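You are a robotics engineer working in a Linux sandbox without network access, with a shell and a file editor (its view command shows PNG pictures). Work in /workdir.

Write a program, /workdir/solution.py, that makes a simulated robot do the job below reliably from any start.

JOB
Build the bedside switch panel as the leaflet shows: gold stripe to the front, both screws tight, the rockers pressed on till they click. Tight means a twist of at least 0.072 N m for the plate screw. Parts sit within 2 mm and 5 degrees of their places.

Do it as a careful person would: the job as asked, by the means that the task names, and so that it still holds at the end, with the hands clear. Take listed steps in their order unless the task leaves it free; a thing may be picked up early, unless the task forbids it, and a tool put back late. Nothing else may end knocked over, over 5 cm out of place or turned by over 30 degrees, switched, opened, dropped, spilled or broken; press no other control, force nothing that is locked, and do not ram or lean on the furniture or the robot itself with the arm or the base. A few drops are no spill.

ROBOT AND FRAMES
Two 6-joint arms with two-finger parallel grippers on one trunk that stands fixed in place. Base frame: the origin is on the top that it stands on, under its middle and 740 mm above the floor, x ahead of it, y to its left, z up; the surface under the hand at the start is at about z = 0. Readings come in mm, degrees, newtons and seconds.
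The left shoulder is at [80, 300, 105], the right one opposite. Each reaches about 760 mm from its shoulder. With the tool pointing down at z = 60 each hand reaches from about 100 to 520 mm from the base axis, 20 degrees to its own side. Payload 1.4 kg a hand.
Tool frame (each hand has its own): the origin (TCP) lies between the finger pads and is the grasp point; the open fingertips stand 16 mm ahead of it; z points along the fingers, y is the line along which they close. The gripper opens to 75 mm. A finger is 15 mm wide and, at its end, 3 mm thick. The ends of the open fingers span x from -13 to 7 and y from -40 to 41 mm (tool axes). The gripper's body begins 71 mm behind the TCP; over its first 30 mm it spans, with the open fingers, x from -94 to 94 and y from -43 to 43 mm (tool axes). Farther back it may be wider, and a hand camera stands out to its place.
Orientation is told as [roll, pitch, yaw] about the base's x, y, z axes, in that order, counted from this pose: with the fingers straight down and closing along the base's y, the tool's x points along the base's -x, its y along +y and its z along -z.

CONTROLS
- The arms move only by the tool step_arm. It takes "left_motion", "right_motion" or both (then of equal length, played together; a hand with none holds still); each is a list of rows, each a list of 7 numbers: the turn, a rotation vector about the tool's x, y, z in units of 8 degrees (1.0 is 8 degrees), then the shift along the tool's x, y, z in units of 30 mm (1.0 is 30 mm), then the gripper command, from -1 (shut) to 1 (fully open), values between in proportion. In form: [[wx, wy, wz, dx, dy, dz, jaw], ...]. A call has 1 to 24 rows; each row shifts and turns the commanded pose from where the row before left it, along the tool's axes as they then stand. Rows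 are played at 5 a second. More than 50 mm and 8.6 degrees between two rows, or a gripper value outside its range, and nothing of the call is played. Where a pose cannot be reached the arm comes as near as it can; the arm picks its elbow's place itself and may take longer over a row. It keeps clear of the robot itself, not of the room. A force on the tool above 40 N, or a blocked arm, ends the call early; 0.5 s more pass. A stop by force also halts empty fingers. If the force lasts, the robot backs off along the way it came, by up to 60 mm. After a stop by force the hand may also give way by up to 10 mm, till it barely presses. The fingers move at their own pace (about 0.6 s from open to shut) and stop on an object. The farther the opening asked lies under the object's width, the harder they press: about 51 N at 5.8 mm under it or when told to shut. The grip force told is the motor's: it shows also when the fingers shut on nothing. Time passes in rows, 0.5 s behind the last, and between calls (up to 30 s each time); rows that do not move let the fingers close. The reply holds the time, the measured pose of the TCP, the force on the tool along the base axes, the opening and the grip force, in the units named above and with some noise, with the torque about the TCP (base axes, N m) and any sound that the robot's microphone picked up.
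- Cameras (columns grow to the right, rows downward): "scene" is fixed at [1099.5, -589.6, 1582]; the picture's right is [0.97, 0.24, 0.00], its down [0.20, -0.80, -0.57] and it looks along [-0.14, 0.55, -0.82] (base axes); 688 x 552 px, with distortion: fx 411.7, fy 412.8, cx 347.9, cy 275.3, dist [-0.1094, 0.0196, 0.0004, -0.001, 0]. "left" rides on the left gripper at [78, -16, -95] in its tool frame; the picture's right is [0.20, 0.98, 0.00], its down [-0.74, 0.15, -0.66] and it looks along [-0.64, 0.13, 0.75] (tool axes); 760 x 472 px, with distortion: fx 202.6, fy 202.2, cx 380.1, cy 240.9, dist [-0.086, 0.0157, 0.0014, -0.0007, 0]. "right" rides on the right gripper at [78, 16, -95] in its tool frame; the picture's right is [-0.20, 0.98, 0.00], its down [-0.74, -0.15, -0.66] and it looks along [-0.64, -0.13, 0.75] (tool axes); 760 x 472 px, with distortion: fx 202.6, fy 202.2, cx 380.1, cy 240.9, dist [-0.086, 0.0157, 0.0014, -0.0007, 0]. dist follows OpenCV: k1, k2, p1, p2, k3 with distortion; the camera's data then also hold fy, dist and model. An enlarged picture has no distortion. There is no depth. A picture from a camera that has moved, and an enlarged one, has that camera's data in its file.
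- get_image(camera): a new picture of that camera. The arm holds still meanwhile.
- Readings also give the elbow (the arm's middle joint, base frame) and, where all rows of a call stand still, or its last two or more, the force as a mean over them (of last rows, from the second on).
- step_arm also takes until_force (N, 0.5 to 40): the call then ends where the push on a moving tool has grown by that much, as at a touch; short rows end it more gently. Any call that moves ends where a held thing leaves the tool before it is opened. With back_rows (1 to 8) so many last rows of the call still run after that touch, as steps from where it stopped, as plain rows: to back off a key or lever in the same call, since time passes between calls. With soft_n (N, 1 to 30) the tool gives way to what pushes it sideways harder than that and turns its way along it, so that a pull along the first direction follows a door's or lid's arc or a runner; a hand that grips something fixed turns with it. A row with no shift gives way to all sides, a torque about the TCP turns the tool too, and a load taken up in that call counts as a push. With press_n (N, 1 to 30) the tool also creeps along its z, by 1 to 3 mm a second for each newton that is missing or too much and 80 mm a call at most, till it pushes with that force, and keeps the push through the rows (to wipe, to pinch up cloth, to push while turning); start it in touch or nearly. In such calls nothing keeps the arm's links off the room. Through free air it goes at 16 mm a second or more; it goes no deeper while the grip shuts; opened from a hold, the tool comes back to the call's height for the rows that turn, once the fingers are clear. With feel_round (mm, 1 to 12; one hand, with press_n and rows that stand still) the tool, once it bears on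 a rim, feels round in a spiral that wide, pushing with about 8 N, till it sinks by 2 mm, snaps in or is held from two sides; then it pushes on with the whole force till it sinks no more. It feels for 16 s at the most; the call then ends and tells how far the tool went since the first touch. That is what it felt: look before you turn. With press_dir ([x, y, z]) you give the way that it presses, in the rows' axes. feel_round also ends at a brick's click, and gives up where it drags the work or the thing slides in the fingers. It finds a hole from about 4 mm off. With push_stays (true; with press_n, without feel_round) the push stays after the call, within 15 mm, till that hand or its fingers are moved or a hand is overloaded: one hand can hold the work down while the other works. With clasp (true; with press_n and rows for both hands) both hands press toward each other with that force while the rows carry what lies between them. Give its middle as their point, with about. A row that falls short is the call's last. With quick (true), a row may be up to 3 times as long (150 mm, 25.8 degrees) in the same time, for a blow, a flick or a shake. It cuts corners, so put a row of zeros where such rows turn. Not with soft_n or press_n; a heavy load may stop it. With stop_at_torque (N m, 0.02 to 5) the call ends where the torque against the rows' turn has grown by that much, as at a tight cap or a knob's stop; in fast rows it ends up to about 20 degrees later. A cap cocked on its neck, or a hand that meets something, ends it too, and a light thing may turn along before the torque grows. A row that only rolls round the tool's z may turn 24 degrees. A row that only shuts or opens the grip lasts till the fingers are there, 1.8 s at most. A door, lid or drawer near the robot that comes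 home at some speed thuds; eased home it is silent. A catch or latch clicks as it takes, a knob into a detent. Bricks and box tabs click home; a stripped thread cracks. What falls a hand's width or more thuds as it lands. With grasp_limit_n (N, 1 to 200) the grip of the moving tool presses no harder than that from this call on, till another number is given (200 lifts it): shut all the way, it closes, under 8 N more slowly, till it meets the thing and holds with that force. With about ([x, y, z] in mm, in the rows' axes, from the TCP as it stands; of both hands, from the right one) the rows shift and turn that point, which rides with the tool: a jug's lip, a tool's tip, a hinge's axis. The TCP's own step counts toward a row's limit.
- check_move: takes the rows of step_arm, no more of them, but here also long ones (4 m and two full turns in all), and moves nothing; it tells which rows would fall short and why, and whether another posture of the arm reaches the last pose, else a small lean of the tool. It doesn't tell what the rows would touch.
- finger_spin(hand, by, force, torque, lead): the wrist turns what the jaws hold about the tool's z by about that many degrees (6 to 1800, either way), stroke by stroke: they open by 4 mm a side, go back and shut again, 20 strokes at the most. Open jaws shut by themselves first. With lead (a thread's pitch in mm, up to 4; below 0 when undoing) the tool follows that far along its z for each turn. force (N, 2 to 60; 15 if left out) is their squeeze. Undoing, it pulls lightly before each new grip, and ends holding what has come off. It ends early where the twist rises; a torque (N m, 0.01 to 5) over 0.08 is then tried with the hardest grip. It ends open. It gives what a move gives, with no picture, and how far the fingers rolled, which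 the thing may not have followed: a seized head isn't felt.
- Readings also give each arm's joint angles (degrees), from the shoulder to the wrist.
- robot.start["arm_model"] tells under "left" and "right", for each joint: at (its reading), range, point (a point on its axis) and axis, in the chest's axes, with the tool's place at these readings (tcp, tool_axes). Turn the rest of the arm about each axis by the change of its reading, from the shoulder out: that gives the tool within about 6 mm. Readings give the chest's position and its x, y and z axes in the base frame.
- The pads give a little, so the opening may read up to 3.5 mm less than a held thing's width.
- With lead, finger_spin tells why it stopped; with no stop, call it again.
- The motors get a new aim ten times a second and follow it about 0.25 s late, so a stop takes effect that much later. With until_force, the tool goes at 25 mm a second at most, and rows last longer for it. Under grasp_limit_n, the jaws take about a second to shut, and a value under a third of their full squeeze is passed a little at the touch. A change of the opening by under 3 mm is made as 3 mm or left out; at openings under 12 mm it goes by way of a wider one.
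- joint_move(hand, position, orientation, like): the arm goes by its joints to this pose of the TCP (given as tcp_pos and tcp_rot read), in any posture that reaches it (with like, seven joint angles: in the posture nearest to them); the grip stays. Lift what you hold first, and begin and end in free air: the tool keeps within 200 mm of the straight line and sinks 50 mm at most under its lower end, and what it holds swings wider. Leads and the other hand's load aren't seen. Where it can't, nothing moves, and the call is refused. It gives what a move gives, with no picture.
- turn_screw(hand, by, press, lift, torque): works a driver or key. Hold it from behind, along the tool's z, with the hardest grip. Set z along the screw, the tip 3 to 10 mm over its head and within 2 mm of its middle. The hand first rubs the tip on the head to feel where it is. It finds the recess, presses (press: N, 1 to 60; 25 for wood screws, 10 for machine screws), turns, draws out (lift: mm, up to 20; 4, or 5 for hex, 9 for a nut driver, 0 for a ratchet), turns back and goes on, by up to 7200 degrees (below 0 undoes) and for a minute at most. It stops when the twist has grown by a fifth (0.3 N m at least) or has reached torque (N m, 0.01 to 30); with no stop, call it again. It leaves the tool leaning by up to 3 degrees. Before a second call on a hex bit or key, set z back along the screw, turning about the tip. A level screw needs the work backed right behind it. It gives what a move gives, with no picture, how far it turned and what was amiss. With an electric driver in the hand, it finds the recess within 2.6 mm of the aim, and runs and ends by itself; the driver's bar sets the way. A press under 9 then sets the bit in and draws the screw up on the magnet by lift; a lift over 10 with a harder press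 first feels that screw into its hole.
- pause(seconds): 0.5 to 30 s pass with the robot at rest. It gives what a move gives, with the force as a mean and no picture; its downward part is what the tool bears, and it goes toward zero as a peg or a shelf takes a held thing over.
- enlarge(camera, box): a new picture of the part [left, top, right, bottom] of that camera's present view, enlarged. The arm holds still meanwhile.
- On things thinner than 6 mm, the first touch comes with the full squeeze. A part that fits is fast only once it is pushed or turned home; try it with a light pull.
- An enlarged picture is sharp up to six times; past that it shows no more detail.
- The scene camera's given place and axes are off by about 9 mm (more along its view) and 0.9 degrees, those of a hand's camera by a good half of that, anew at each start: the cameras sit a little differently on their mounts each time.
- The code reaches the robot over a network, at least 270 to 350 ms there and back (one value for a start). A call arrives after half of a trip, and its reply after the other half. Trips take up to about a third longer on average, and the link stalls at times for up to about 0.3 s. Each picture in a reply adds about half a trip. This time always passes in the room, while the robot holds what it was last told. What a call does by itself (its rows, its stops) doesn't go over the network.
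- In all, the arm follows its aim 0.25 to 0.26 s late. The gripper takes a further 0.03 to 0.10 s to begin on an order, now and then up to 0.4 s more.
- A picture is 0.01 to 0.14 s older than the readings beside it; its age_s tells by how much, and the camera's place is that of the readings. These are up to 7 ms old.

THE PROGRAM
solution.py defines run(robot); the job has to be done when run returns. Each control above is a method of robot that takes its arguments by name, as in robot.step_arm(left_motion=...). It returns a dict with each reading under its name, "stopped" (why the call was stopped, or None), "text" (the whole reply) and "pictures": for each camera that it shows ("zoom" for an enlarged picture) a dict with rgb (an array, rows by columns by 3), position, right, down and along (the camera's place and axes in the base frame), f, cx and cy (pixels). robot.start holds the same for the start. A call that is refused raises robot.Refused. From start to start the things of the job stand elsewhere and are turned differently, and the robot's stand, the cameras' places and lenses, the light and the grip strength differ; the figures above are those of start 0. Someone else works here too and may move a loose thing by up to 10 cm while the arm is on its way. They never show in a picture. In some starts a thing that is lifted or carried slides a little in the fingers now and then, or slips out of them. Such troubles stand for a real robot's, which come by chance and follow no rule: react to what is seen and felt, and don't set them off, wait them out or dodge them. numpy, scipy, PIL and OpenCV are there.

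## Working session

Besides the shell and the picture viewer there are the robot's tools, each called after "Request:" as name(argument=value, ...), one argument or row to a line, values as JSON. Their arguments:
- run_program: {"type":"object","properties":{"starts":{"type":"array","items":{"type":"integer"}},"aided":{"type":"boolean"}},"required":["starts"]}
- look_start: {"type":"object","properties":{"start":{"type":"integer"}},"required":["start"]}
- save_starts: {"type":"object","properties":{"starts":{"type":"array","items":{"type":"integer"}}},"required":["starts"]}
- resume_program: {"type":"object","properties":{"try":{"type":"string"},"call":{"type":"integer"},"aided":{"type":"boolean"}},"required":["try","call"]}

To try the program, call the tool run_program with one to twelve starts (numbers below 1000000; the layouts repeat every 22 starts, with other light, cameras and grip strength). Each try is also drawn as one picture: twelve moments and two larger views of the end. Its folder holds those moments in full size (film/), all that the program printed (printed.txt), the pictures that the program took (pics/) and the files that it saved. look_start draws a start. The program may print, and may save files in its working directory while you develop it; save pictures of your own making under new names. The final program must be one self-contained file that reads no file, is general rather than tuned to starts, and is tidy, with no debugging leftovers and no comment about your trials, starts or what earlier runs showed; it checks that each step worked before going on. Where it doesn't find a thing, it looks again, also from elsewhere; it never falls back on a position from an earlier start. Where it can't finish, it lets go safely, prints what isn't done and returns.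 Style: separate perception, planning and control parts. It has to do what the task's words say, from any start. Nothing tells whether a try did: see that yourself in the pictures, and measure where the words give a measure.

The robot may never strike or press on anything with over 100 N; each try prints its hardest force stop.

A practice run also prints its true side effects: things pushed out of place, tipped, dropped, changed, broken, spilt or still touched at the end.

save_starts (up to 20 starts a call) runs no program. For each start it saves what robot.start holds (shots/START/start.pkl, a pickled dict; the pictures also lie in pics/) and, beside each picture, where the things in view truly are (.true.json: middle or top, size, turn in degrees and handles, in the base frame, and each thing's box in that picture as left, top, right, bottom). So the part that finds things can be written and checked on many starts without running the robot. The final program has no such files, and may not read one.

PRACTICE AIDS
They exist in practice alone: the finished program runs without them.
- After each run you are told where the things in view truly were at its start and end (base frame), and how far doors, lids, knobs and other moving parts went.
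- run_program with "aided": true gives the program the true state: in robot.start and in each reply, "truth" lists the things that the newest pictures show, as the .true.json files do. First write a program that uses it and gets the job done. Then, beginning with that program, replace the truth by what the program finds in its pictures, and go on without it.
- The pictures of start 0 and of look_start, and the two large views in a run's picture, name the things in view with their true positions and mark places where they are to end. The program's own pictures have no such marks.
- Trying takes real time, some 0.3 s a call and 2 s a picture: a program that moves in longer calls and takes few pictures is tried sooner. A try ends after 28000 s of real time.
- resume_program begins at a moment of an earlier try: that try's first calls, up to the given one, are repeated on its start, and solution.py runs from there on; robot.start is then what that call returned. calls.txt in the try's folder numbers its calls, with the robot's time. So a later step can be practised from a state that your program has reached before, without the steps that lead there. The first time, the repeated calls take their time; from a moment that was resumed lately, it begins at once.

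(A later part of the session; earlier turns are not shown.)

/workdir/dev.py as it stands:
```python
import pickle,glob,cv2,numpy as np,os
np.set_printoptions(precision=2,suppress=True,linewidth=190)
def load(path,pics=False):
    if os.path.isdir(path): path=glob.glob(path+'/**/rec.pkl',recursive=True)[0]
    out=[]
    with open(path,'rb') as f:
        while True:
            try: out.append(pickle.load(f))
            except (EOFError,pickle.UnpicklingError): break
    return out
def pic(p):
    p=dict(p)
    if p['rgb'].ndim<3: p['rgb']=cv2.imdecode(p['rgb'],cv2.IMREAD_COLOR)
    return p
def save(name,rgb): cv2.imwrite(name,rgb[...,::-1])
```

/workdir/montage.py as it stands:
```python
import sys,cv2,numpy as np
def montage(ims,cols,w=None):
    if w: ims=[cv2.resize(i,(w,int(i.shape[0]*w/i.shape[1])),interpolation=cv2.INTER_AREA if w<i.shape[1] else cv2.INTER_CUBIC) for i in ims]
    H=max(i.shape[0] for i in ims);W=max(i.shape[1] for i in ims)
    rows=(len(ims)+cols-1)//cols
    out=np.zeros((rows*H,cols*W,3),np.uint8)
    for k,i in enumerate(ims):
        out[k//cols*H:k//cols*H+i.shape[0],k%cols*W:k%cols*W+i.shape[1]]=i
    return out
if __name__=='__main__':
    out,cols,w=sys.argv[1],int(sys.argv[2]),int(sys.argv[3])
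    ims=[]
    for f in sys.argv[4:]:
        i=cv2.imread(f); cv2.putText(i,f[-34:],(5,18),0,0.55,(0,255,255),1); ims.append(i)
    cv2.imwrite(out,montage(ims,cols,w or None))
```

```bash
cd /workdir && cat tmp/pm.py tmp/c5.py tmp/c1.py tmp/e5.py tmp/c3.py py mk.sh show.py; cat tmp/f2.py; ls runs | head -50; ls shots/0 shots/0/pics; cat shots/0/pics/*scene*.true.json | head -c 2500
```

```text
# parametric models (origin: middle of the underside)
def m_box(p):
    s=Shape();L,W,H,w,f=p['L']/2,p['W']/2,p['H'],p['wall'],p['floor']
    s.block((-L,L),(-W,W),(0,H),fillet=p['fil'],corner=p['cor'],filled=False)
    s.rim((-L+w,L-w),(-W+w,W-w),H,Z,-1)
    s.rim((-L+w,L-w),(-W+w,W-w),f,Z,0,weight=0.4)
    s.cuboid((-L,L),(-W,W),(0,f))
    for k in (-1,1):
        s.cuboid((-L,L),(k*W,k*(W-w)),(0,H));s.cuboid((k*L,k*(L-w)),(-W,W),(0,H))
        s.block(sorted((k*p['lx'],k*(L-w+2))),(-p['ly'],p['ly']),(f,p['lz']),foot=1)
        s.circle((k*p['sx'],0,p['lz']),p['sr'],Z,-1)
        s.rod(k*p['px'],p['py'],(p['lz']+.5,p['lz']+5),p['pr'])
        s.circle((k*p['px'],p['py'],p['pz']),p['pt'],Z,1,count=8)
    a,b,c,d=p['ra'],p['rb'],p['ra']+p['rw'],p['rb']+p['rw']
    s.block((-c,c),(-d,d),(f,p['rz']),corner=1.5,foot=1,filled=False);s.rim((-a,a),(-b,b),p['rz'],Z,-1);s.rim((-a,a),(-b,b),f,Z,0)
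    for k in (-1,1): s.cuboid((-c,c),(k*b,k*d),(f,p['rz']));s.cuboid((k*a,k*c),(-d,d),(f,p['rz']))
    return s
P_box=dict(L=269,W=105,H=47,wall=4,floor=4,fil=0.3,cor=2,lx=104,ly=31,lz=34,sx=120,sr=3,px=111,py=19,pr=3,pz=43,pt=1.5,ra=27,rb=10.5,rw=2.5,rz=9)
def m_grid(p):
    s=Shape();L,W,H=p['L']/2,p['W']/2,p['H']
    s.block((-L,L),(-W,W),(0,H),fillet=p['fil'],corner=p['cor'],foot=1,filled=False)
    pt,b,y=p['pitch'],p['bar']/2,p['oy']
    e=[-4*pt+k*pt for k in range(7)]+[4*pt]
    for a,c in zip(e,e[1:]):
        s.rim((a+b,c-b),(-y,y),H,Z,-1);s.rim((a+b,c-b),(-y,y),0,-Z,-1)
    for a in e[1:-1]: s.cuboid((a-b,a+b),(-y,y),(0,H))
    for k in (-1,1):
        s.cuboid((-L,L),(k*y,k*W),(0,H));s.cuboid((k*(4*pt-b),k*L),(-W,W),(0,H))
        s.circle((k*p['sx'],0,H),p['sr'],Z,-1);s.circle((k*p['px'],p['py'],H),p['pr'],Z,-1)
    return s
P_grid=dict(L=256,W=60,H=5,fil=0.3,cor=2,pitch=25,bar=2,oy=20,sx=120,sr=3,px=111,py=19,pr=3.4)
def m_cover(p):
    s=Shape();L,W,H=p['L']/2,p['W']/2,p['H']
    s.block((-L,L),(-W,W),(p['z0'],H),fillet=p['fil'],corner=p['cor'],foot=1,filled=False)
    x,y=p['ox'],p['oy']
    s.rim((-x,x),(-y,y),H,Z,-1);s.rim((-x,x),(-y,y),p['z1'],-Z,-1)
    s.rim((-p['gx'],p['gx']),(p['g0'],p['g1']),H,Z,0)
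    for k in (-1,1):
        s.cuboid((-L,L),(k*y,k*W),(max(p['z0'],p['z1']),H));s.cuboid((k*x,k*L),(-W,W),(max(p['z0'],p['z1']),H))
        s.circle((k*p['sx'],0,H),p['sr'],Z,-1)
    return s
P_cover=dict(L=269,W=105,H=8,z0=3.5,z1=3.5,fil=0.5,cor=3,ox=101,oy=24,gx=100,g0=-38,g1=-33.5,sx=120,sr=3)
def m_term(p):
    s=Shape();L,W,H=p['L']/2,p['W']/2,p['H']
    s.block((-L,L),(-W,W),(0,H),fillet=p['fil'],foot=1)
    for k in range(-2,3): s.circle((k*p['pitch'],0,H+p['dz']),p['r'])
    return s
P_term=dict(L=52,W=20,H=20,fil=0.5,pitch=10,r=2.7,dz=0.1)
def m_mod(p):
    s=Shape()
    s.block((-p['bx'],p['bx']),(-p['by'],p['by']),(0,p['f0']),corner=0.5,foot=0.6)
    s.block((-p['fx'],p['fx']),(-p['fy'],p['fy']),(p['f0'],p['f1']),foot=1)
    s.block((-p['tx'],p['tx']),(-p['ty'],p['ty']),(p['f1'],p['H']),fillet=p['fil'],foot=0.5)
    if 'kx' in p: s.block((-p['kx'],p['kx']),(-p['ky'],p['ky']),(p['H'],p['kz']),fillet=p['kf'],foot=1)
    if 'jx' in p:
        a,b,c,d,e=p['jx'],p['j1'],p['j0'],p['jn'],p['j2']
        q=[(-a,b),(a,b),(a,c),(d,c),(d,e),(-d,e),(-d,c),(-a,c),(-a,b)]
        for u,v in zip(q,q[1:]): s.line((*u,p['H']+.1),(*v,p['H']+.1),Z)
    if 'hx' in p:
        for k in (-1,1): s.circle((k*p['hx'],0,p['H']+p['hz']),p['hr'])
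    return s
P_sw=dict(bx=11,by=19.5,f0=16,fx=12,fy=28,f1=17.5,tx=12,ty=23,H=26.5,fil=1,kx=5,ky=9,kz=30.5,kf=0.8)
P_jack=dict(bx=11,by=19.5,f0=16,fx=12,fy=28,f1=17.5,tx=12,ty=23,H=26.5,fil=1,jx=6,j1=4,j0=-4.4,jn=2.8,j2=-6.8)
P_sock=dict(bx=23.5,by=19.5,f0=16,fx=24.5,fy=28,f1=17.5,tx=24.5,ty=23,H=26.5,fil=1,hx=9.5,hr=2.4,hz=0.1)
def m_rocker(p):
    return Shape().block((-p['x'],p['x']),(-p['y'],p['y']),(0,p['H']),fillet=p['fil'],corner=p['cor'],foot=1)
P_rocker=dict(x=11,y=22,H=11,fil=1,cor=1)
exec(open('tmp/c2.py').read().split("if __name__")[0]);exec(open('src/vision.py').read());exec(open('src/calib.py').read())
class O: pass
for st in '137':
  D=pickle.load(open(f'data/c008_{st}.pkl','rb'))
  for s in ('right','left'):
    k=Kinematics(s);E=[d for d in D if d['side']==s]
    for n in (3,6,30):
      c=Calibration(k,inv(k.forward(E[0]['q']))@E[0]['told']);sv=Survey(c);A=[]
      for d in E:
        o=O();o.q=k.inverse(d['told']@inv(c.mount))[0];o.lag=d['lag'];o.camera=d['told'];A.append(o)
      for d,o in list(zip(E,A))[:n]: sv.add('box',0,o,Fit(d['T'],d['cov'],1,1))
      t=time.time();sv.adjust(4);t=time.time()-t
      R=np.array([difference(c.tool(o.q,o.lag)@c.lens@inv(o.camera)@d['T'],sv.places['box']) for d,o in zip(E,A)])
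      home=np.array([0.0, 25.0, 76.0, 79.0, 90.0, 0.0])
      print(st,s,n,'rms',np.sqrt((R**2).mean(0)),'box',difference(sv.places['box'],E[0]['B'])[[0,1,5]],'home',c.tool(home)[:3,3]-k.forward(home)[:3,3],'off',c.values[0],'mnt',c.values[5],round(t,2))
print(k.gravity(d['q']),d['tau'])
exec(open('tmp/ba.py').read())
import pickle
PB=dict(L=269,W=105,H=47,wall=3.8,floor=6,fil=0.3,cor=1.7,lx=104,ly=30,lz=39.8,sx=120,sr=2.7,px=110,py=19,pr=3,pz=46.7,pt=1.5,ra=26.5,rb=10.5,rw=3,rz=10.6)
s=m_box(PB)
st=sys.argv[1]
L=load('runs/008_start'+st)
t=[t for t in L[0][3]['truth'] if t['name']=='wall box'][0]
B=flat_pose(t['centre'][0],t['centre'][1],0,t['yaw'])
out=[]
for i,x in enumerate(L):
    if x[1]=='get_image' and i+2<len(L) and L[i+1][1]=='enlarge' and L[i+2][1]=='enlarge':
        side=x[2]['camera'];r=L[i-1][3]
        wide=[Picture(pic(x[3]['pictures'][side]))];pics=[Picture(pic(L[i+k][3]['pictures']['zoom'])) for k in (1,2)]
        off=lattice(x=(27,3),y=(27,3),z=(16,4),yaw=(4,2),roll=(3,3),pitch=(3,3))
        sc=score_offsets(s,B,wide,off,2.5)
        fs=[refine(s,refine(s,nudged(B,off[j]),wide,[20]*3+[5]*3,widths=(4,4,3,2,1)).pose,pics+wide,[20]*3+[5]*3,widths=(6,4,3,2,1,1)) for j in best_apart(off,sc,4,np.r_[4,4,4,2,2,2])]
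        f=max(fs,key=lambda f:f.support)
        q=np.delete(r[side+'_joint angles'],2)
        out.append(dict(n=x[0],side=side,q=q,told=pics[0].told,told_w=wide[0].told,T=f.pose,cov=f.covariance,sup=f.support,r={k:v for k,v in r.items() if k.startswith(side)},B=B,stopped=r['stopped']))
        print(x[0],side,q,round(f.support,2),difference(f.pose,B),np.sqrt(np.diag(f.covariance)).max().round(2),flush=True)
pickle.dump(out,open(f'data/c008_{st}.pkl','wb'))
def run(robot):
    robot=Rec(robot)
    for side,sg in (('right',-1),('left',1)):
        a=A0(robot,side);a.sync(a.cmd)
        p=a.cmd[:3,3]
        a.line(tool((p[0]+20,p[1],190),0,15))
        for T in (tool((430,sg*300,220),0,25),tool((430,sg*260,200),-sg*40,20),pose((470,sg*250,200),rot('y',-20)@rot('z',-sg*100)@DOWN),pose((480,sg*230,220),rot('y',-20)@rot('x',-sg*25)@rot('z',-sg*120)@DOWN),pose((490,sg*130,200),rot('z',-sg*20)@rot('y',-20)@rot('x',-sg*20)@rot('z',-sg*110)@DOWN)):
            if a.k.margin(T)<1: print(side,a.k.inverse(T));continue
            a.line(T);a.wide()
        a.line(tool((430,sg*300,220),0,25))
    robot.enlarge(camera='scene',box=box_of(robot.start['pictures']['scene']))
def box_of(p):
    uv=project(p,corners((230,0,140),[260,560,300]));h,w=p['rgb'].shape[:2]
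    return [int(v) for v in (*np.clip(uv.min(0),0,[w,h]),*np.clip(uv.max(0),0,[w,h]))]
exec(open('tmp/c2.py').read().split("if __name__")[0])
def cmds(run):
    L=load(run);cmd={};out={}
    for n,name,kw,r,_ in L:
        if name=='joint_move': cmd[kw['hand']]=reading_pose(kw['position'],kw['orientation'])
        if name=='step_arm':
            for s in ('left','right'):
                for row in kw.get(s+'_motion',[]): cmd[s]=cmd[s]@pose(np.array(row[3:6])*30,from_rotvec(np.array(row[:3])*8))
                if r['stopped'] and s+'_motion' in kw: cmd[s]=reading_pose(r[s+'_tcp_pos'],r[s+'_tcp_rot'])
        out[n]=dict(cmd)
    return out
import dev
np.set_printoptions(precision=2,suppress=True,linewidth=190)
for st in '137':
    D=[d for d in pickle.load(open(f'data/c008_{st}.pkl','rb')) if d['sup']>0.45]
    C=cmds('runs/008_start'+st)
    for d in D:
        k=Kinematics(d['side']);d['lag']=k.inverse(C[d['n']][d['side']])[0]-d['q']
        d['tau']=torques(k,d['q'])
    pickle.dump(D,open(f'data/c008_{st}.pkl','wb'))
    if st=='1':
        R=fit(D,['off','mount','comp'],False)
        for d,r in zip(D[:30],R): print(d['n'],d['lag'],d['tau'][1:5].round(1),r)
#!/bin/bash
cd /workdir; PYTHONPATH=/workdir:$PYTHONPATH exec python3 "$@"
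#!/bin/bash
cat "$@" > solution.py
import sys
from dev import *
from montage import montage
def show(run,ns,cols=3,w=None,out='tmp/m1.png'):
    L={x[0]:x for x in load(run) if x[3].get('pictures')}
    ims=[]
    for n in ns:
        if n not in L: continue
        for c,p in L[n][3]['pictures'].items():
            i=pic(p)['rgb'][...,::-1].copy();cv2.putText(i,f'{n} {c}',(5,18),0,0.55,(0,255,255),1);ims.append(i)
    cv2.imwrite(out,montage(ims,cols,w))
if __name__=='__main__':
    show(sys.argv[1],[int(a) for a in sys.argv[4:]],int(sys.argv[2]),int(sys.argv[3]) or None)
exec(open('tmp/f1.py').read().split("if __name__")[0])
def m_fing(p,w):
    s=Shape()
    w=w+(p['w75'] if w>60 else p['w0'] if w<10 else 0)
    for k in (-1,1):
        V=lambda x,y,z:np.array((x,k*(w/2+y),z))
        near=[V(p['cx'],p['cy'],12),V(p['bx'],p['by'],p['bz']),V(p['ax'],p['ay'],-35)]
        for i in (0,1):
            out=unit(np.cross(near[i+1]-near[i],X));out*=np.sign(out[1])*k
            s.line(near[i],near[i+1],X,unit(out-0.5*X),p['fil'])
        s.line(V(p['tx'],0.6,p['tz']),V(p['tx'],2.0,p['tz']),X,Z,weight=3)
        if w>20:
            s.line(V(p['ex'],p['iy'],13),V(p['fx'],p['jy'],-15),-k*Y,unit(np.array([-1,0,.7])))
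            s.line(V(4,p['iy'],p['dz']),V(p['ex']+1,p['iy'],p['dz']),-k*Y,Z)
    return s
P=dict(cx=7,cy=2.5,bx=8,by=6.7,bz=-14,ax=10,ay=14.3,tx=6,tz=15.6,ex=-7.5,fx=-28,dz=16,fil=1,w75=0,w0=0,iy=0,jy=0)
def baf(par,T,its,width):
    names=list(par);p0=dict(par);keys=list(S);K=len(names)
    for it in range(its):
        N=K+6*len(keys);H=np.zeros((N,N));g=np.zeros(N);w=width[min(it,len(width)-1)];sup=[]
        for i,n in enumerate(names): k=1/(.3 if n in('tz','dz') else 3)**2;H[i,i]+=k;g[i]-=(par[n]-p0[n])*k
        for vi,key in enumerate(keys):
            idx=np.r_[:K,K+6*vi+np.arange(6)];st=np.r_[[1/.8**2]*3,[1/.25**2]*3]
            H[idx[K:],idx[K:]]+=st;g[idx[K:]]-=st*difference(T[key],np.eye(4))
            for p in S[key]:
                s=m_fing(par,p.w);pert=[m_fing(dict(par,**{n:par[n]+.02}),p.w) for n in names]
                t=Trace(s,T[key],p,4.0);eye=apply(inv(T[key]),p.pose[:3,3])
                Jn=np.einsum('ni,nij->nj',t.normal,t.motion(T[key][:3,3]))
                Jp=np.stack([dot(Jn[:,:3],apply(T[key],q.outline(t.index,t.fraction,eye)[0])-t.points)/.02 for q in pert],1)
                off,st=t.peaks(int(2.5*w)+1)
                b=st*np.exp(-.5*(off/w)**2);sup.append(b.max(1).mean());b/=b.sum(1,keepdims=True)+.3
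                tr=t.weight*b.sum(1)/(3*w*w);tg=(b*off).sum(1)/(b.sum(1)+1e-9)
                J=np.c_[Jp,Jn];H[np.ix_(idx,idx)]+=J.T@(J*tr[:,None]);g[idx]+=J.T@(tr*tg)
        d=np.linalg.solve(H,g)*1.3;sd=np.sqrt(np.diag(np.linalg.inv(H)))
        for i,n in enumerate(names): par[n]+=d[i]
        for vi,key in enumerate(keys): T[key]=nudged(T[key],d[K+6*vi:K+6*vi+6])
    print(' '.join(f'{n}={par[n]:.2f}({sd[i]:.2f})' for i,n in enumerate(names)),np.round(sup,2))
    for k in keys: print(k,difference(T[k],np.eye(4)))
T={k:np.eye(4) for k in S}
baf(P,T,40,(12,12,10,10,8,8,6,6,6,6,5,5,5,5,4,4,4,4,3,3,3,3,3,3,2,2,2,2,2,2,1.5))
cv2.imwrite('tmp/m1.png',montage([draw(p,[(m_fing(P,p.w),T[k])],gamma=.55) for k in list(S)[1:4] for p in S[k]],3,640))
002_start1
003_start1
004_start1
004_start14
004_start19
004_start3
004_start6
004_start7
005_start1
006_start1
007_start1
008_start1
008_start3
008_start7
009_start0
009_start1
009_start2
009_start3
009_start4
009_start5
009_start6
009_start7
009_start8
009_start9
010_start1
010_start3
010_start6
011_start1
011_start3
shots/0:
pics
start.pkl

shots/0/pics:
000_left.json
000_left.png
000_left.true.json
000_right.json
000_right.png
000_right.true.json
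000_scene.json
000_scene.png
000_scene.true.json
{"time_s": 0.0, "things": [{"name": "wall box", "centre": [473.0, -3.0, 24.0], "size": [269.0, 105.0, 47.0], "yaw": -49.0, "tilt": 0, "foot_top_z": [0.0, 47.0], "box": [215, 321, 261, 389]}, {"name": "grid frame", "centre": [519.0, -310.0, 17.0], "size": [256.0, 60.0, 5.0], "yaw": 91.0, "tilt": 0, "foot_top_z": [14.0, 19.0], "box": [196, 395, 239, 465]}, {"name": "switch module", "centre": [563.0, 211.0, 19.0], "size": [24.0, 56.0, 30.0], "yaw": 90.0, "tilt": 0, "foot_top_z": [4.0, 35.0], "box": [268, 311, 282, 320]}, {"name": "switch module", "centre": [563.0, 263.0, 19.0], "size": [24.0, 56.0, 30.0], "yaw": 90.0, "tilt": 0, "foot_top_z": [4.0, 35.0], "box": [272, 301, 286, 310]}, {"name": "cover plate", "centre": [407.0, -312.0, 18.0], "size": [269.0, 105.0, 8.0], "yaw": 91.0, "tilt": 0, "foot_top_z": [14.0, 22.0], "box": [163, 385, 219, 461]}, {"name": "switch module", "centre": [478.0, 486.0, 15.0], "size": [24.0, 56.0, 30.0], "yaw": -157.0, "tilt": 0, "foot_top_z": [0.0, 31.0], "box": [275, 259, 280, 269]}, {"name": "switch module", "centre": [563.0, 367.0, 19.0], "size": [24.0, 56.0, 30.0], "yaw": 90.0, "tilt": 0, "foot_top_z": [4.0, 35.0], "box": [280, 283, 293, 291]}, {"name": "switch module", "centre": [563.0, 419.0, 19.0], "size": [24.0, 56.0, 30.0], "yaw": 90.0, "tilt": 0, "foot_top_z": [4.0, 35.0], "box": [283, 273, 297, 282]}, {"name": "terminal block", "centre": [584.0, -309.0, 14.0], "size": [52.0, 20.0, 20.0], "yaw": 91.0, "tilt": 0, "foot_top_z": [4.0, 24.0], "box": [230, 425, 240, 441]}, {"name": "telephone jack module", "centre": [400.0, 207.0, 17.0], "size": [24.0, 56.0, 26.0], "yaw": 90.0, "tilt": 0, "foot_top_z": [4.0, 31.0], "box": [233, 304, 247, 313]}, {"name": "socket module", "centre": [400.0, 270.0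, 17.0], "size": [49.0, 56.0, 26.0], "yaw": 90.0, "tilt": 0, "foot_top_z": [4.0, 31.0], "box": [238, 290, 253, 304]}, {"name": "switch rocker", "centre": [487.0, 211.0, 10.0], "size": [22.0, 44.0, 11.0], "yaw": 90.0, "tilt": 0, "foot_top_z": [4.0, 15.0], "box": [254, 309, 265, 316]}, {"name": "switch rocker", "centre": [487.0, 419.0, 10.0], "size": [22.0, 44.0, 11.0], "yaw": 90.0, "tilt": 0, "foot_top_z": [4.0, 15.0], "box": [270, 273, 280, 279]}, {"name": "switch rocker", "centre": [487.0, 263.0, 10.0], "size": [22.0, 44.0, 11.0], "yaw": 90.0, "tilt": 0, "foot_top_z": [4.0, 15.0], "box": [258, 300, 268, 306]}, {"name": "switch rocker", "centre": [487.0, 315.0, 10.0], "size": [22.0, 44.0, 11.0], "yaw": 90.0, "tilt": 0, "foot_top_z": [4
```

View /workdir/start0/pics/000_scene.png

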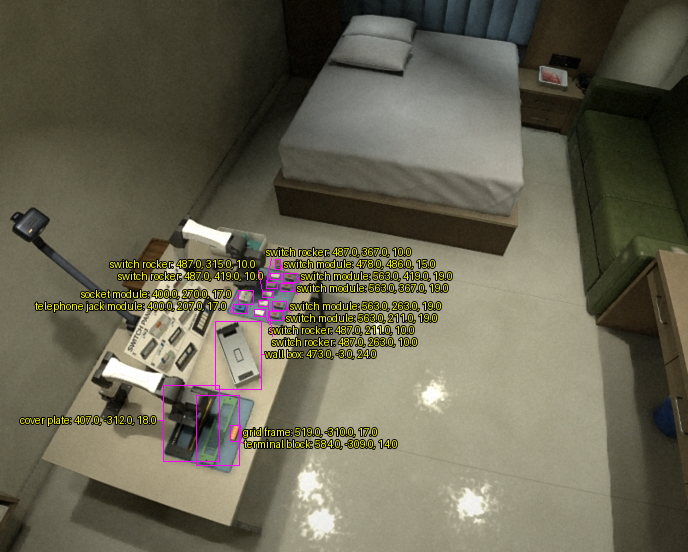

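```bash
cd /workdir && ./py show.py runs/009_start1 3 640 4 6 8 10 12 17 19 21 23 25 27 && ./py - <<'E'
from dev import *
L=load('runs/006_start1')
print([(x[0],x[1][:3]) for x in L if x[3].get('pictures')])
E
```

```text
[(0, 'sta'), (4, 'get'), (5, 'enl'), (6, 'enl'), (7, 'enl'), (8, 'enl'), (9, 'enl'), (10, 'enl'), (11, 'enl'), (13, 'get'), (14, 'enl'), (15, 'enl'), (16, 'enl'), (17, 'enl'), (18, 'enl'), (19, 'enl'), (20, 'enl'), (22, 'get'), (23, 'enl'), (24, 'enl'), (25, 'enl'), (26, 'enl'), (28, 'get'), (29, 'enl'), (30, 'enl'), (31, 'enl'), (32, 'enl'), (33, 'enl'), (34, 'enl'), (35, 'enl'), (37, 'get'), (38, 'enl'), (39, 'enl'), (40, 'enl'), (41, 'enl'), (42, 'enl'), (43, 'enl'), (44, 'enl'), (46, 'get'), (47, 'enl'), (48, 'enl'), (49, 'enl'), (50, 'enl'), (52, 'get'), (53, 'enl'), (54, 'enl'), (55, 'enl'), (56, 'enl'), (58, 'get'), (59, 'enl'), (60, 'enl'), (61, 'enl'), (62, 'enl'), (65, 'get'), (66, 'enl'), (67, 'enl'), (68, 'enl'), (69, 'enl'), (70, 'enl'), (72, 'get'), (73, 'enl'), (74, 'enl'), (75, 'enl'), (76, 'enl'), (77, 'enl'), (79, 'get'), (80, 'enl'), (81, 'enl'), (82, 'enl'), (83, 'enl'), (84, 'enl'), (86, 'get'), (87, 'enl'), (88, 'enl'), (90, 'get'), (91, 'enl'), (92, 'enl'), (94, 'get'), (95, 'enl'), (96, 'enl'), (98, 'get'), (99, 'enl'), (100, 'enl'), (101, 'enl'), (102, 'enl'), (104, 'get'), (105, 'enl'), (106, 'enl'), (107, 'enl'), (108, 'enl'), (110, 'get'), (111, 'enl'), (112, 'enl'), (113, 'enl'), (114, 'enl'), (115, 'enl'), (116, 'enl'), (117, 'enl')]
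```

View /workdir/tmp/m1.png

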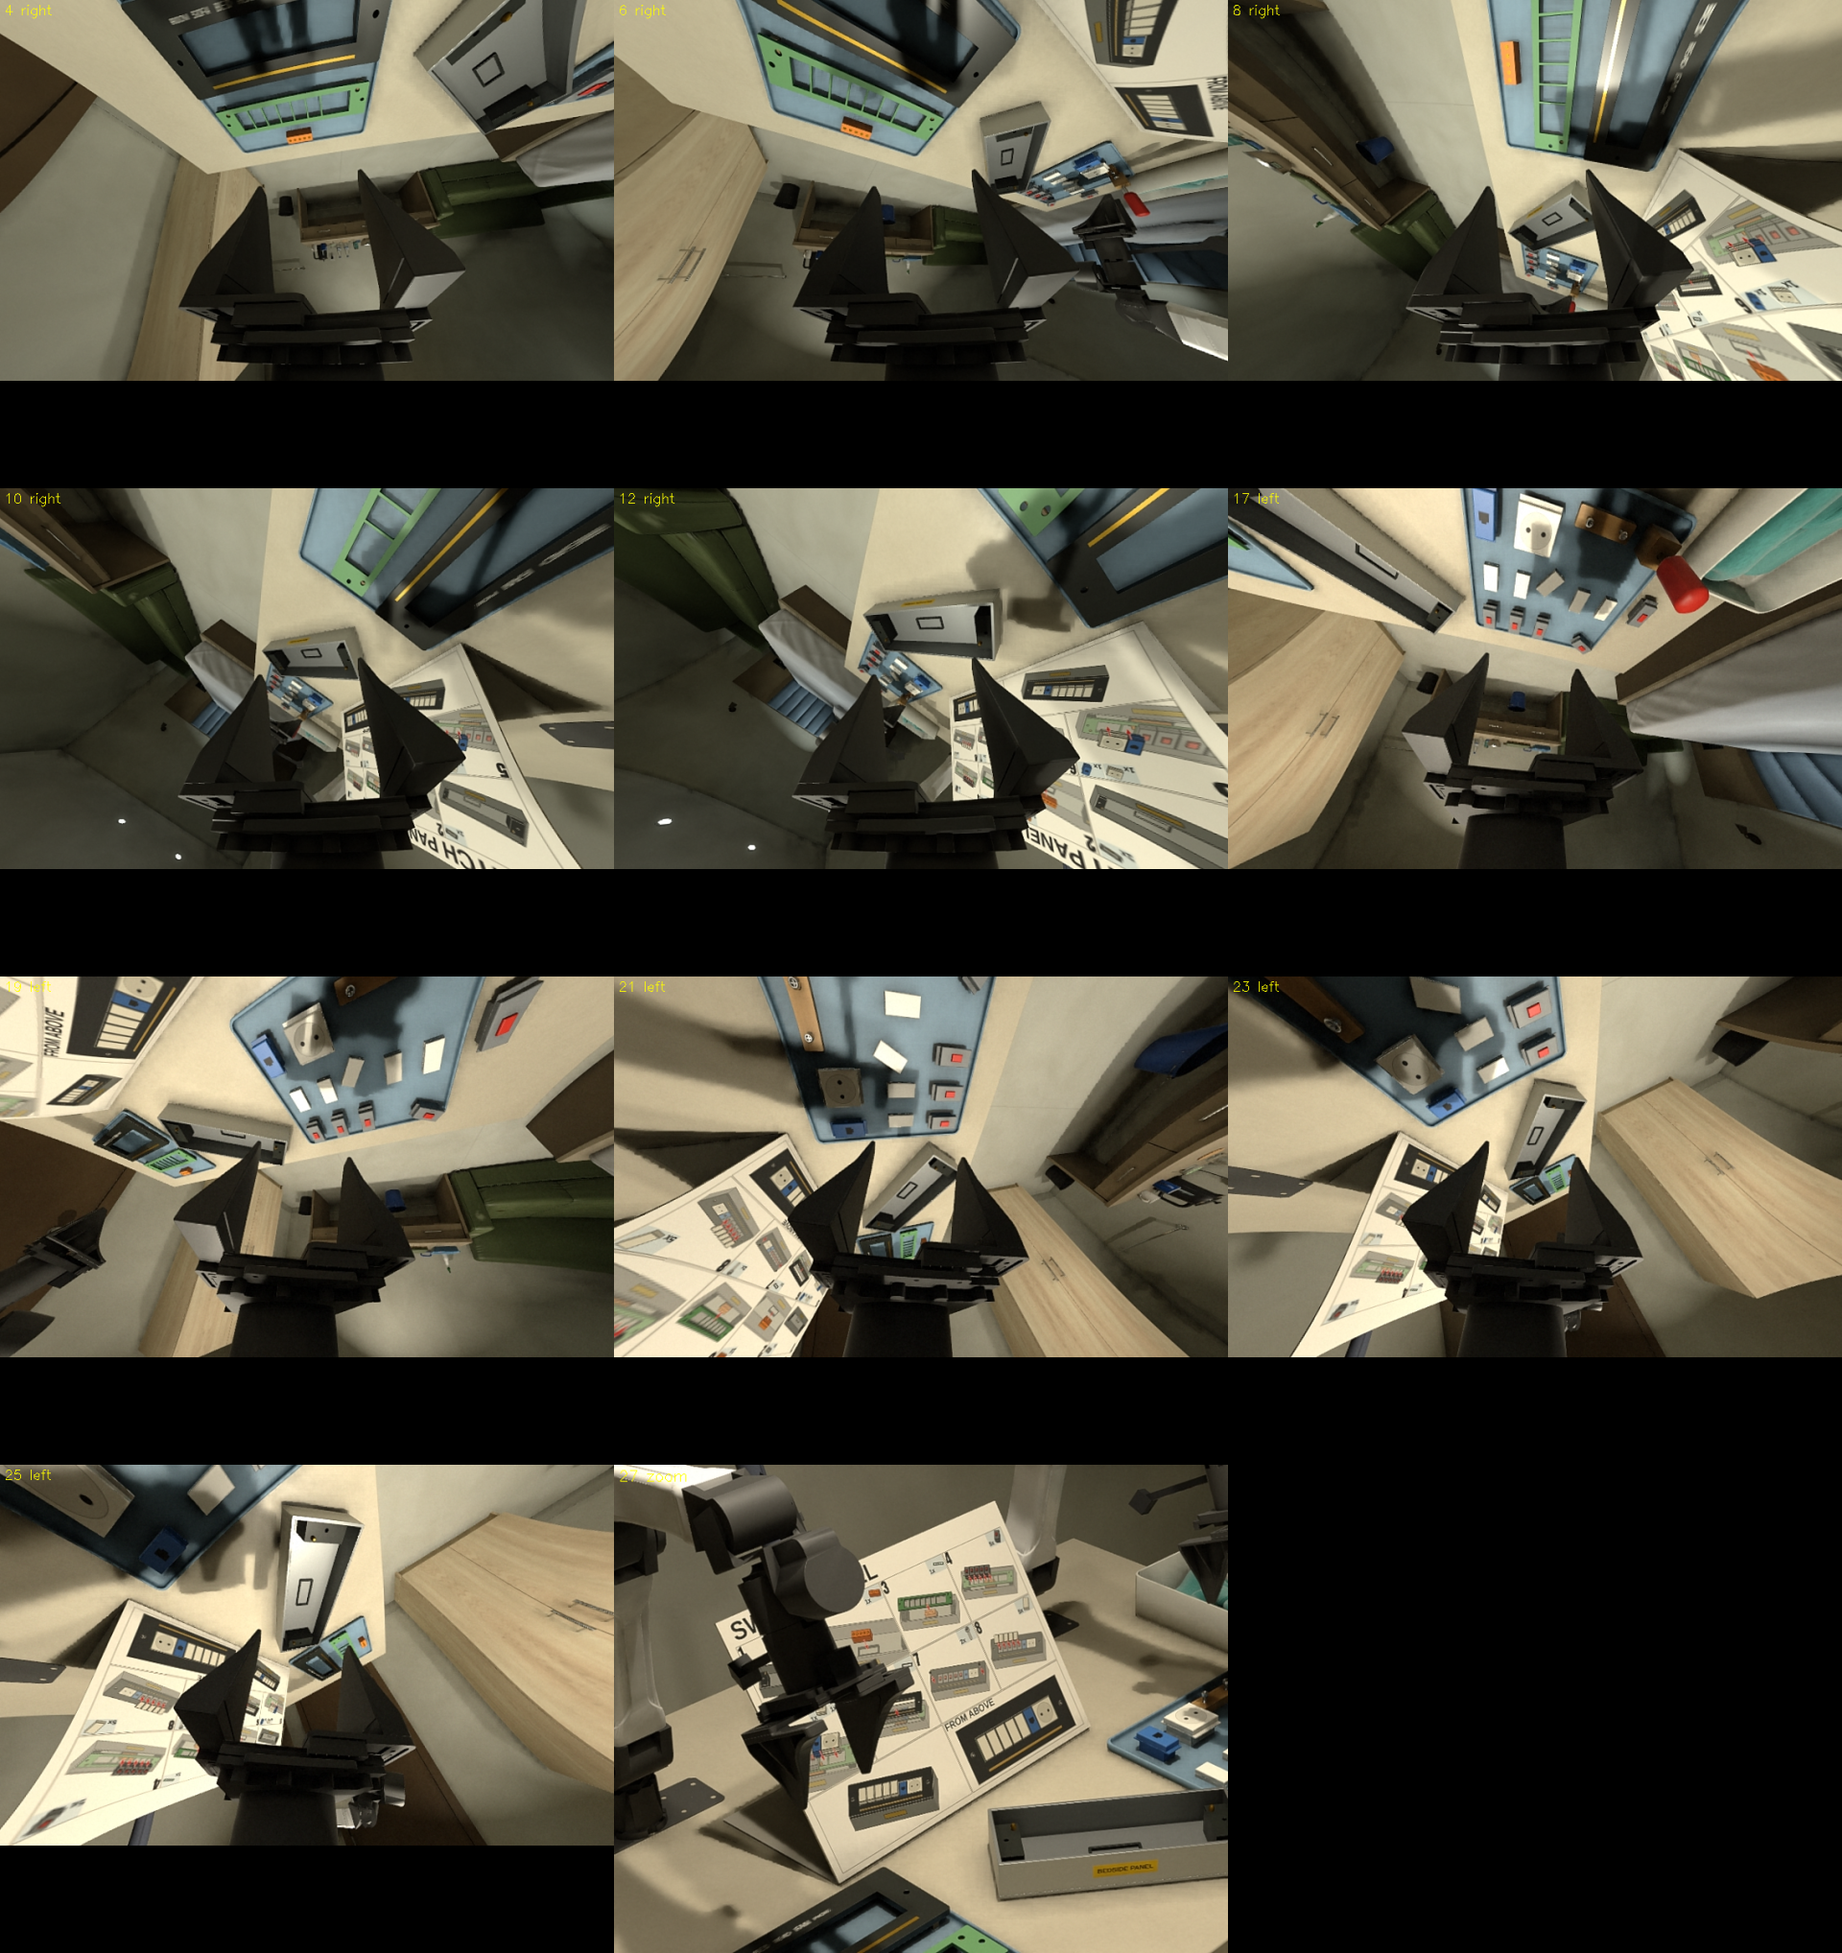

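```bash
cd /workdir && ./py - <<'E'
from dev import *
from montage import montage
L=[x for x in load('runs/006_start1') if x[1]=='enlarge' and x[0]>=65]
ims=[]
for x in L:
    i=pic(x[3]['pictures']['zoom'])['rgb'][...,::-1].copy()
    i=cv2.resize(i,(200,150),interpolation=cv2.INTER_AREA);cv2.putText(i,str(x[0]),(3,14),0,0.5,(0,255,255),1);ims.append(i)
cv2.imwrite('tmp/m1.png',montage(ims,7,200))
print(pic(L[0][3]['pictures']['zoom'])['rgb'].shape,L[0][2],{k:v for k,v in L[0][3]['pictures']['zoom'].items() if k!='rgb'})
E
```

```text
(473, 760, 3) {'camera': 'left', 'box': [322, 95, 381, 193]} {'position': array([341. , 225. , 207.2]), 'right': array([-0.2 ,  0.98, -0.02]), 'down': array([0.73, 0.16, 0.66]), 'along': array([ 0.65,  0.12, -0.75]), 'f': 901.5, 'cx': 513.9, 'cy': 687.2, 'age_s': 0.019}
```

View /workdir/tmp/m1.png

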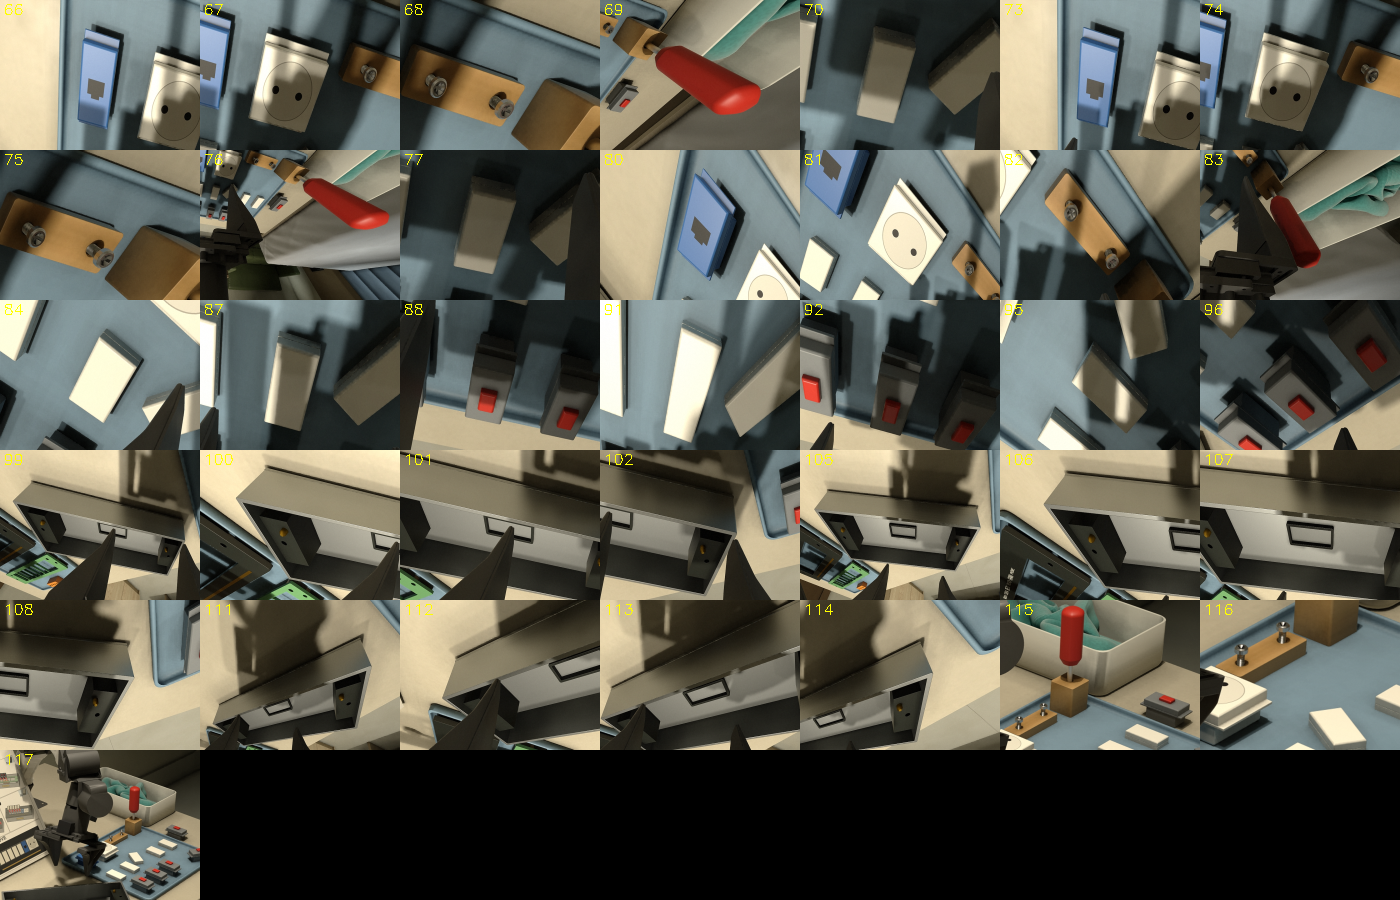

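```bash
cd /workdir && ./py - <<'E'
from dev import *
from montage import montage
L={x[0]:x for x in load('runs/006_start1')}
a=pic(L[116][3]['pictures']['zoom'])['rgb'][...,::-1]
b=pic(L[115][3]['pictures']['zoom'])['rgb'][...,::-1]
import glob
print(glob.glob('runs/00[234]*/rec.pkl'),glob.glob('pics/*')[:10])
ims=[a,b]
for r in ('runs/003_start1','runs/004_start1','runs/004_start14'):
    try:
        for x in load(r):
            if x[1]=='enlarge': print(r,x[0],x[2])
    except Exception as e: print(r,e)
cv2.imwrite('tmp/m1.png',montage(ims,2,600))
E
ls runs/003_start1 runs/003_start1/pics runs/002_start1/pics | head -40
```

```text
[] []
runs/003_start1 list index out of range
runs/004_start1 list index out of range
runs/004_start14 list index out of range
runs/002_start1/pics:
000_left.json
000_left.png
000_right.json
000_right.png
000_scene.json
000_scene.png

runs/003_start1:
calls.txt
film
film.png
pics
printed.txt
solution.py

runs/003_start1/pics:
000_left.json
000_left.png
000_right.json
000_right.png
000_scene.json
000_scene.png
002_zoom.json
002_zoom.png
003_zoom.json
003_zoom.png
004_zoom.json
004_zoom.png
005_zoom.json
005_zoom.png
006_zoom.json
006_zoom.png
007_zoom.json
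007_zoom.png
008_zoom.json
008_zoom.png
009_left.json
009_left.png
011_right.json
```

View /workdir/tmp/m1.png

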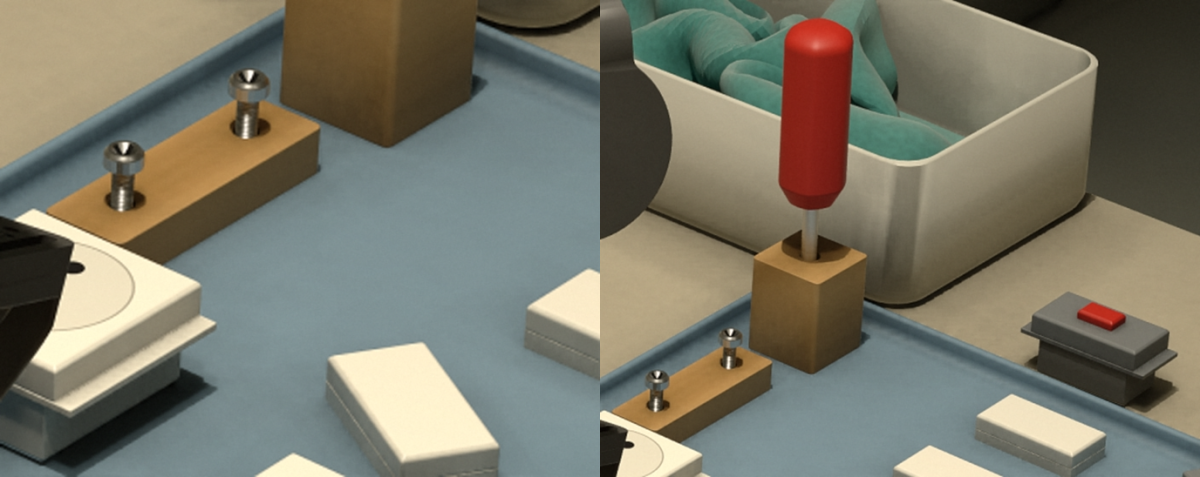

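```bash
cd /workdir && ./py - <<'E'
from dev import *
from montage import montage
ims=[cv2.imread(f'runs/003_start1/pics/00{i}_zoom.png') for i in (2,3,4,5,6,7)]
cv2.imwrite('tmp/m1.png',montage(ims,3,500))
E
```

```text
(no output)
```

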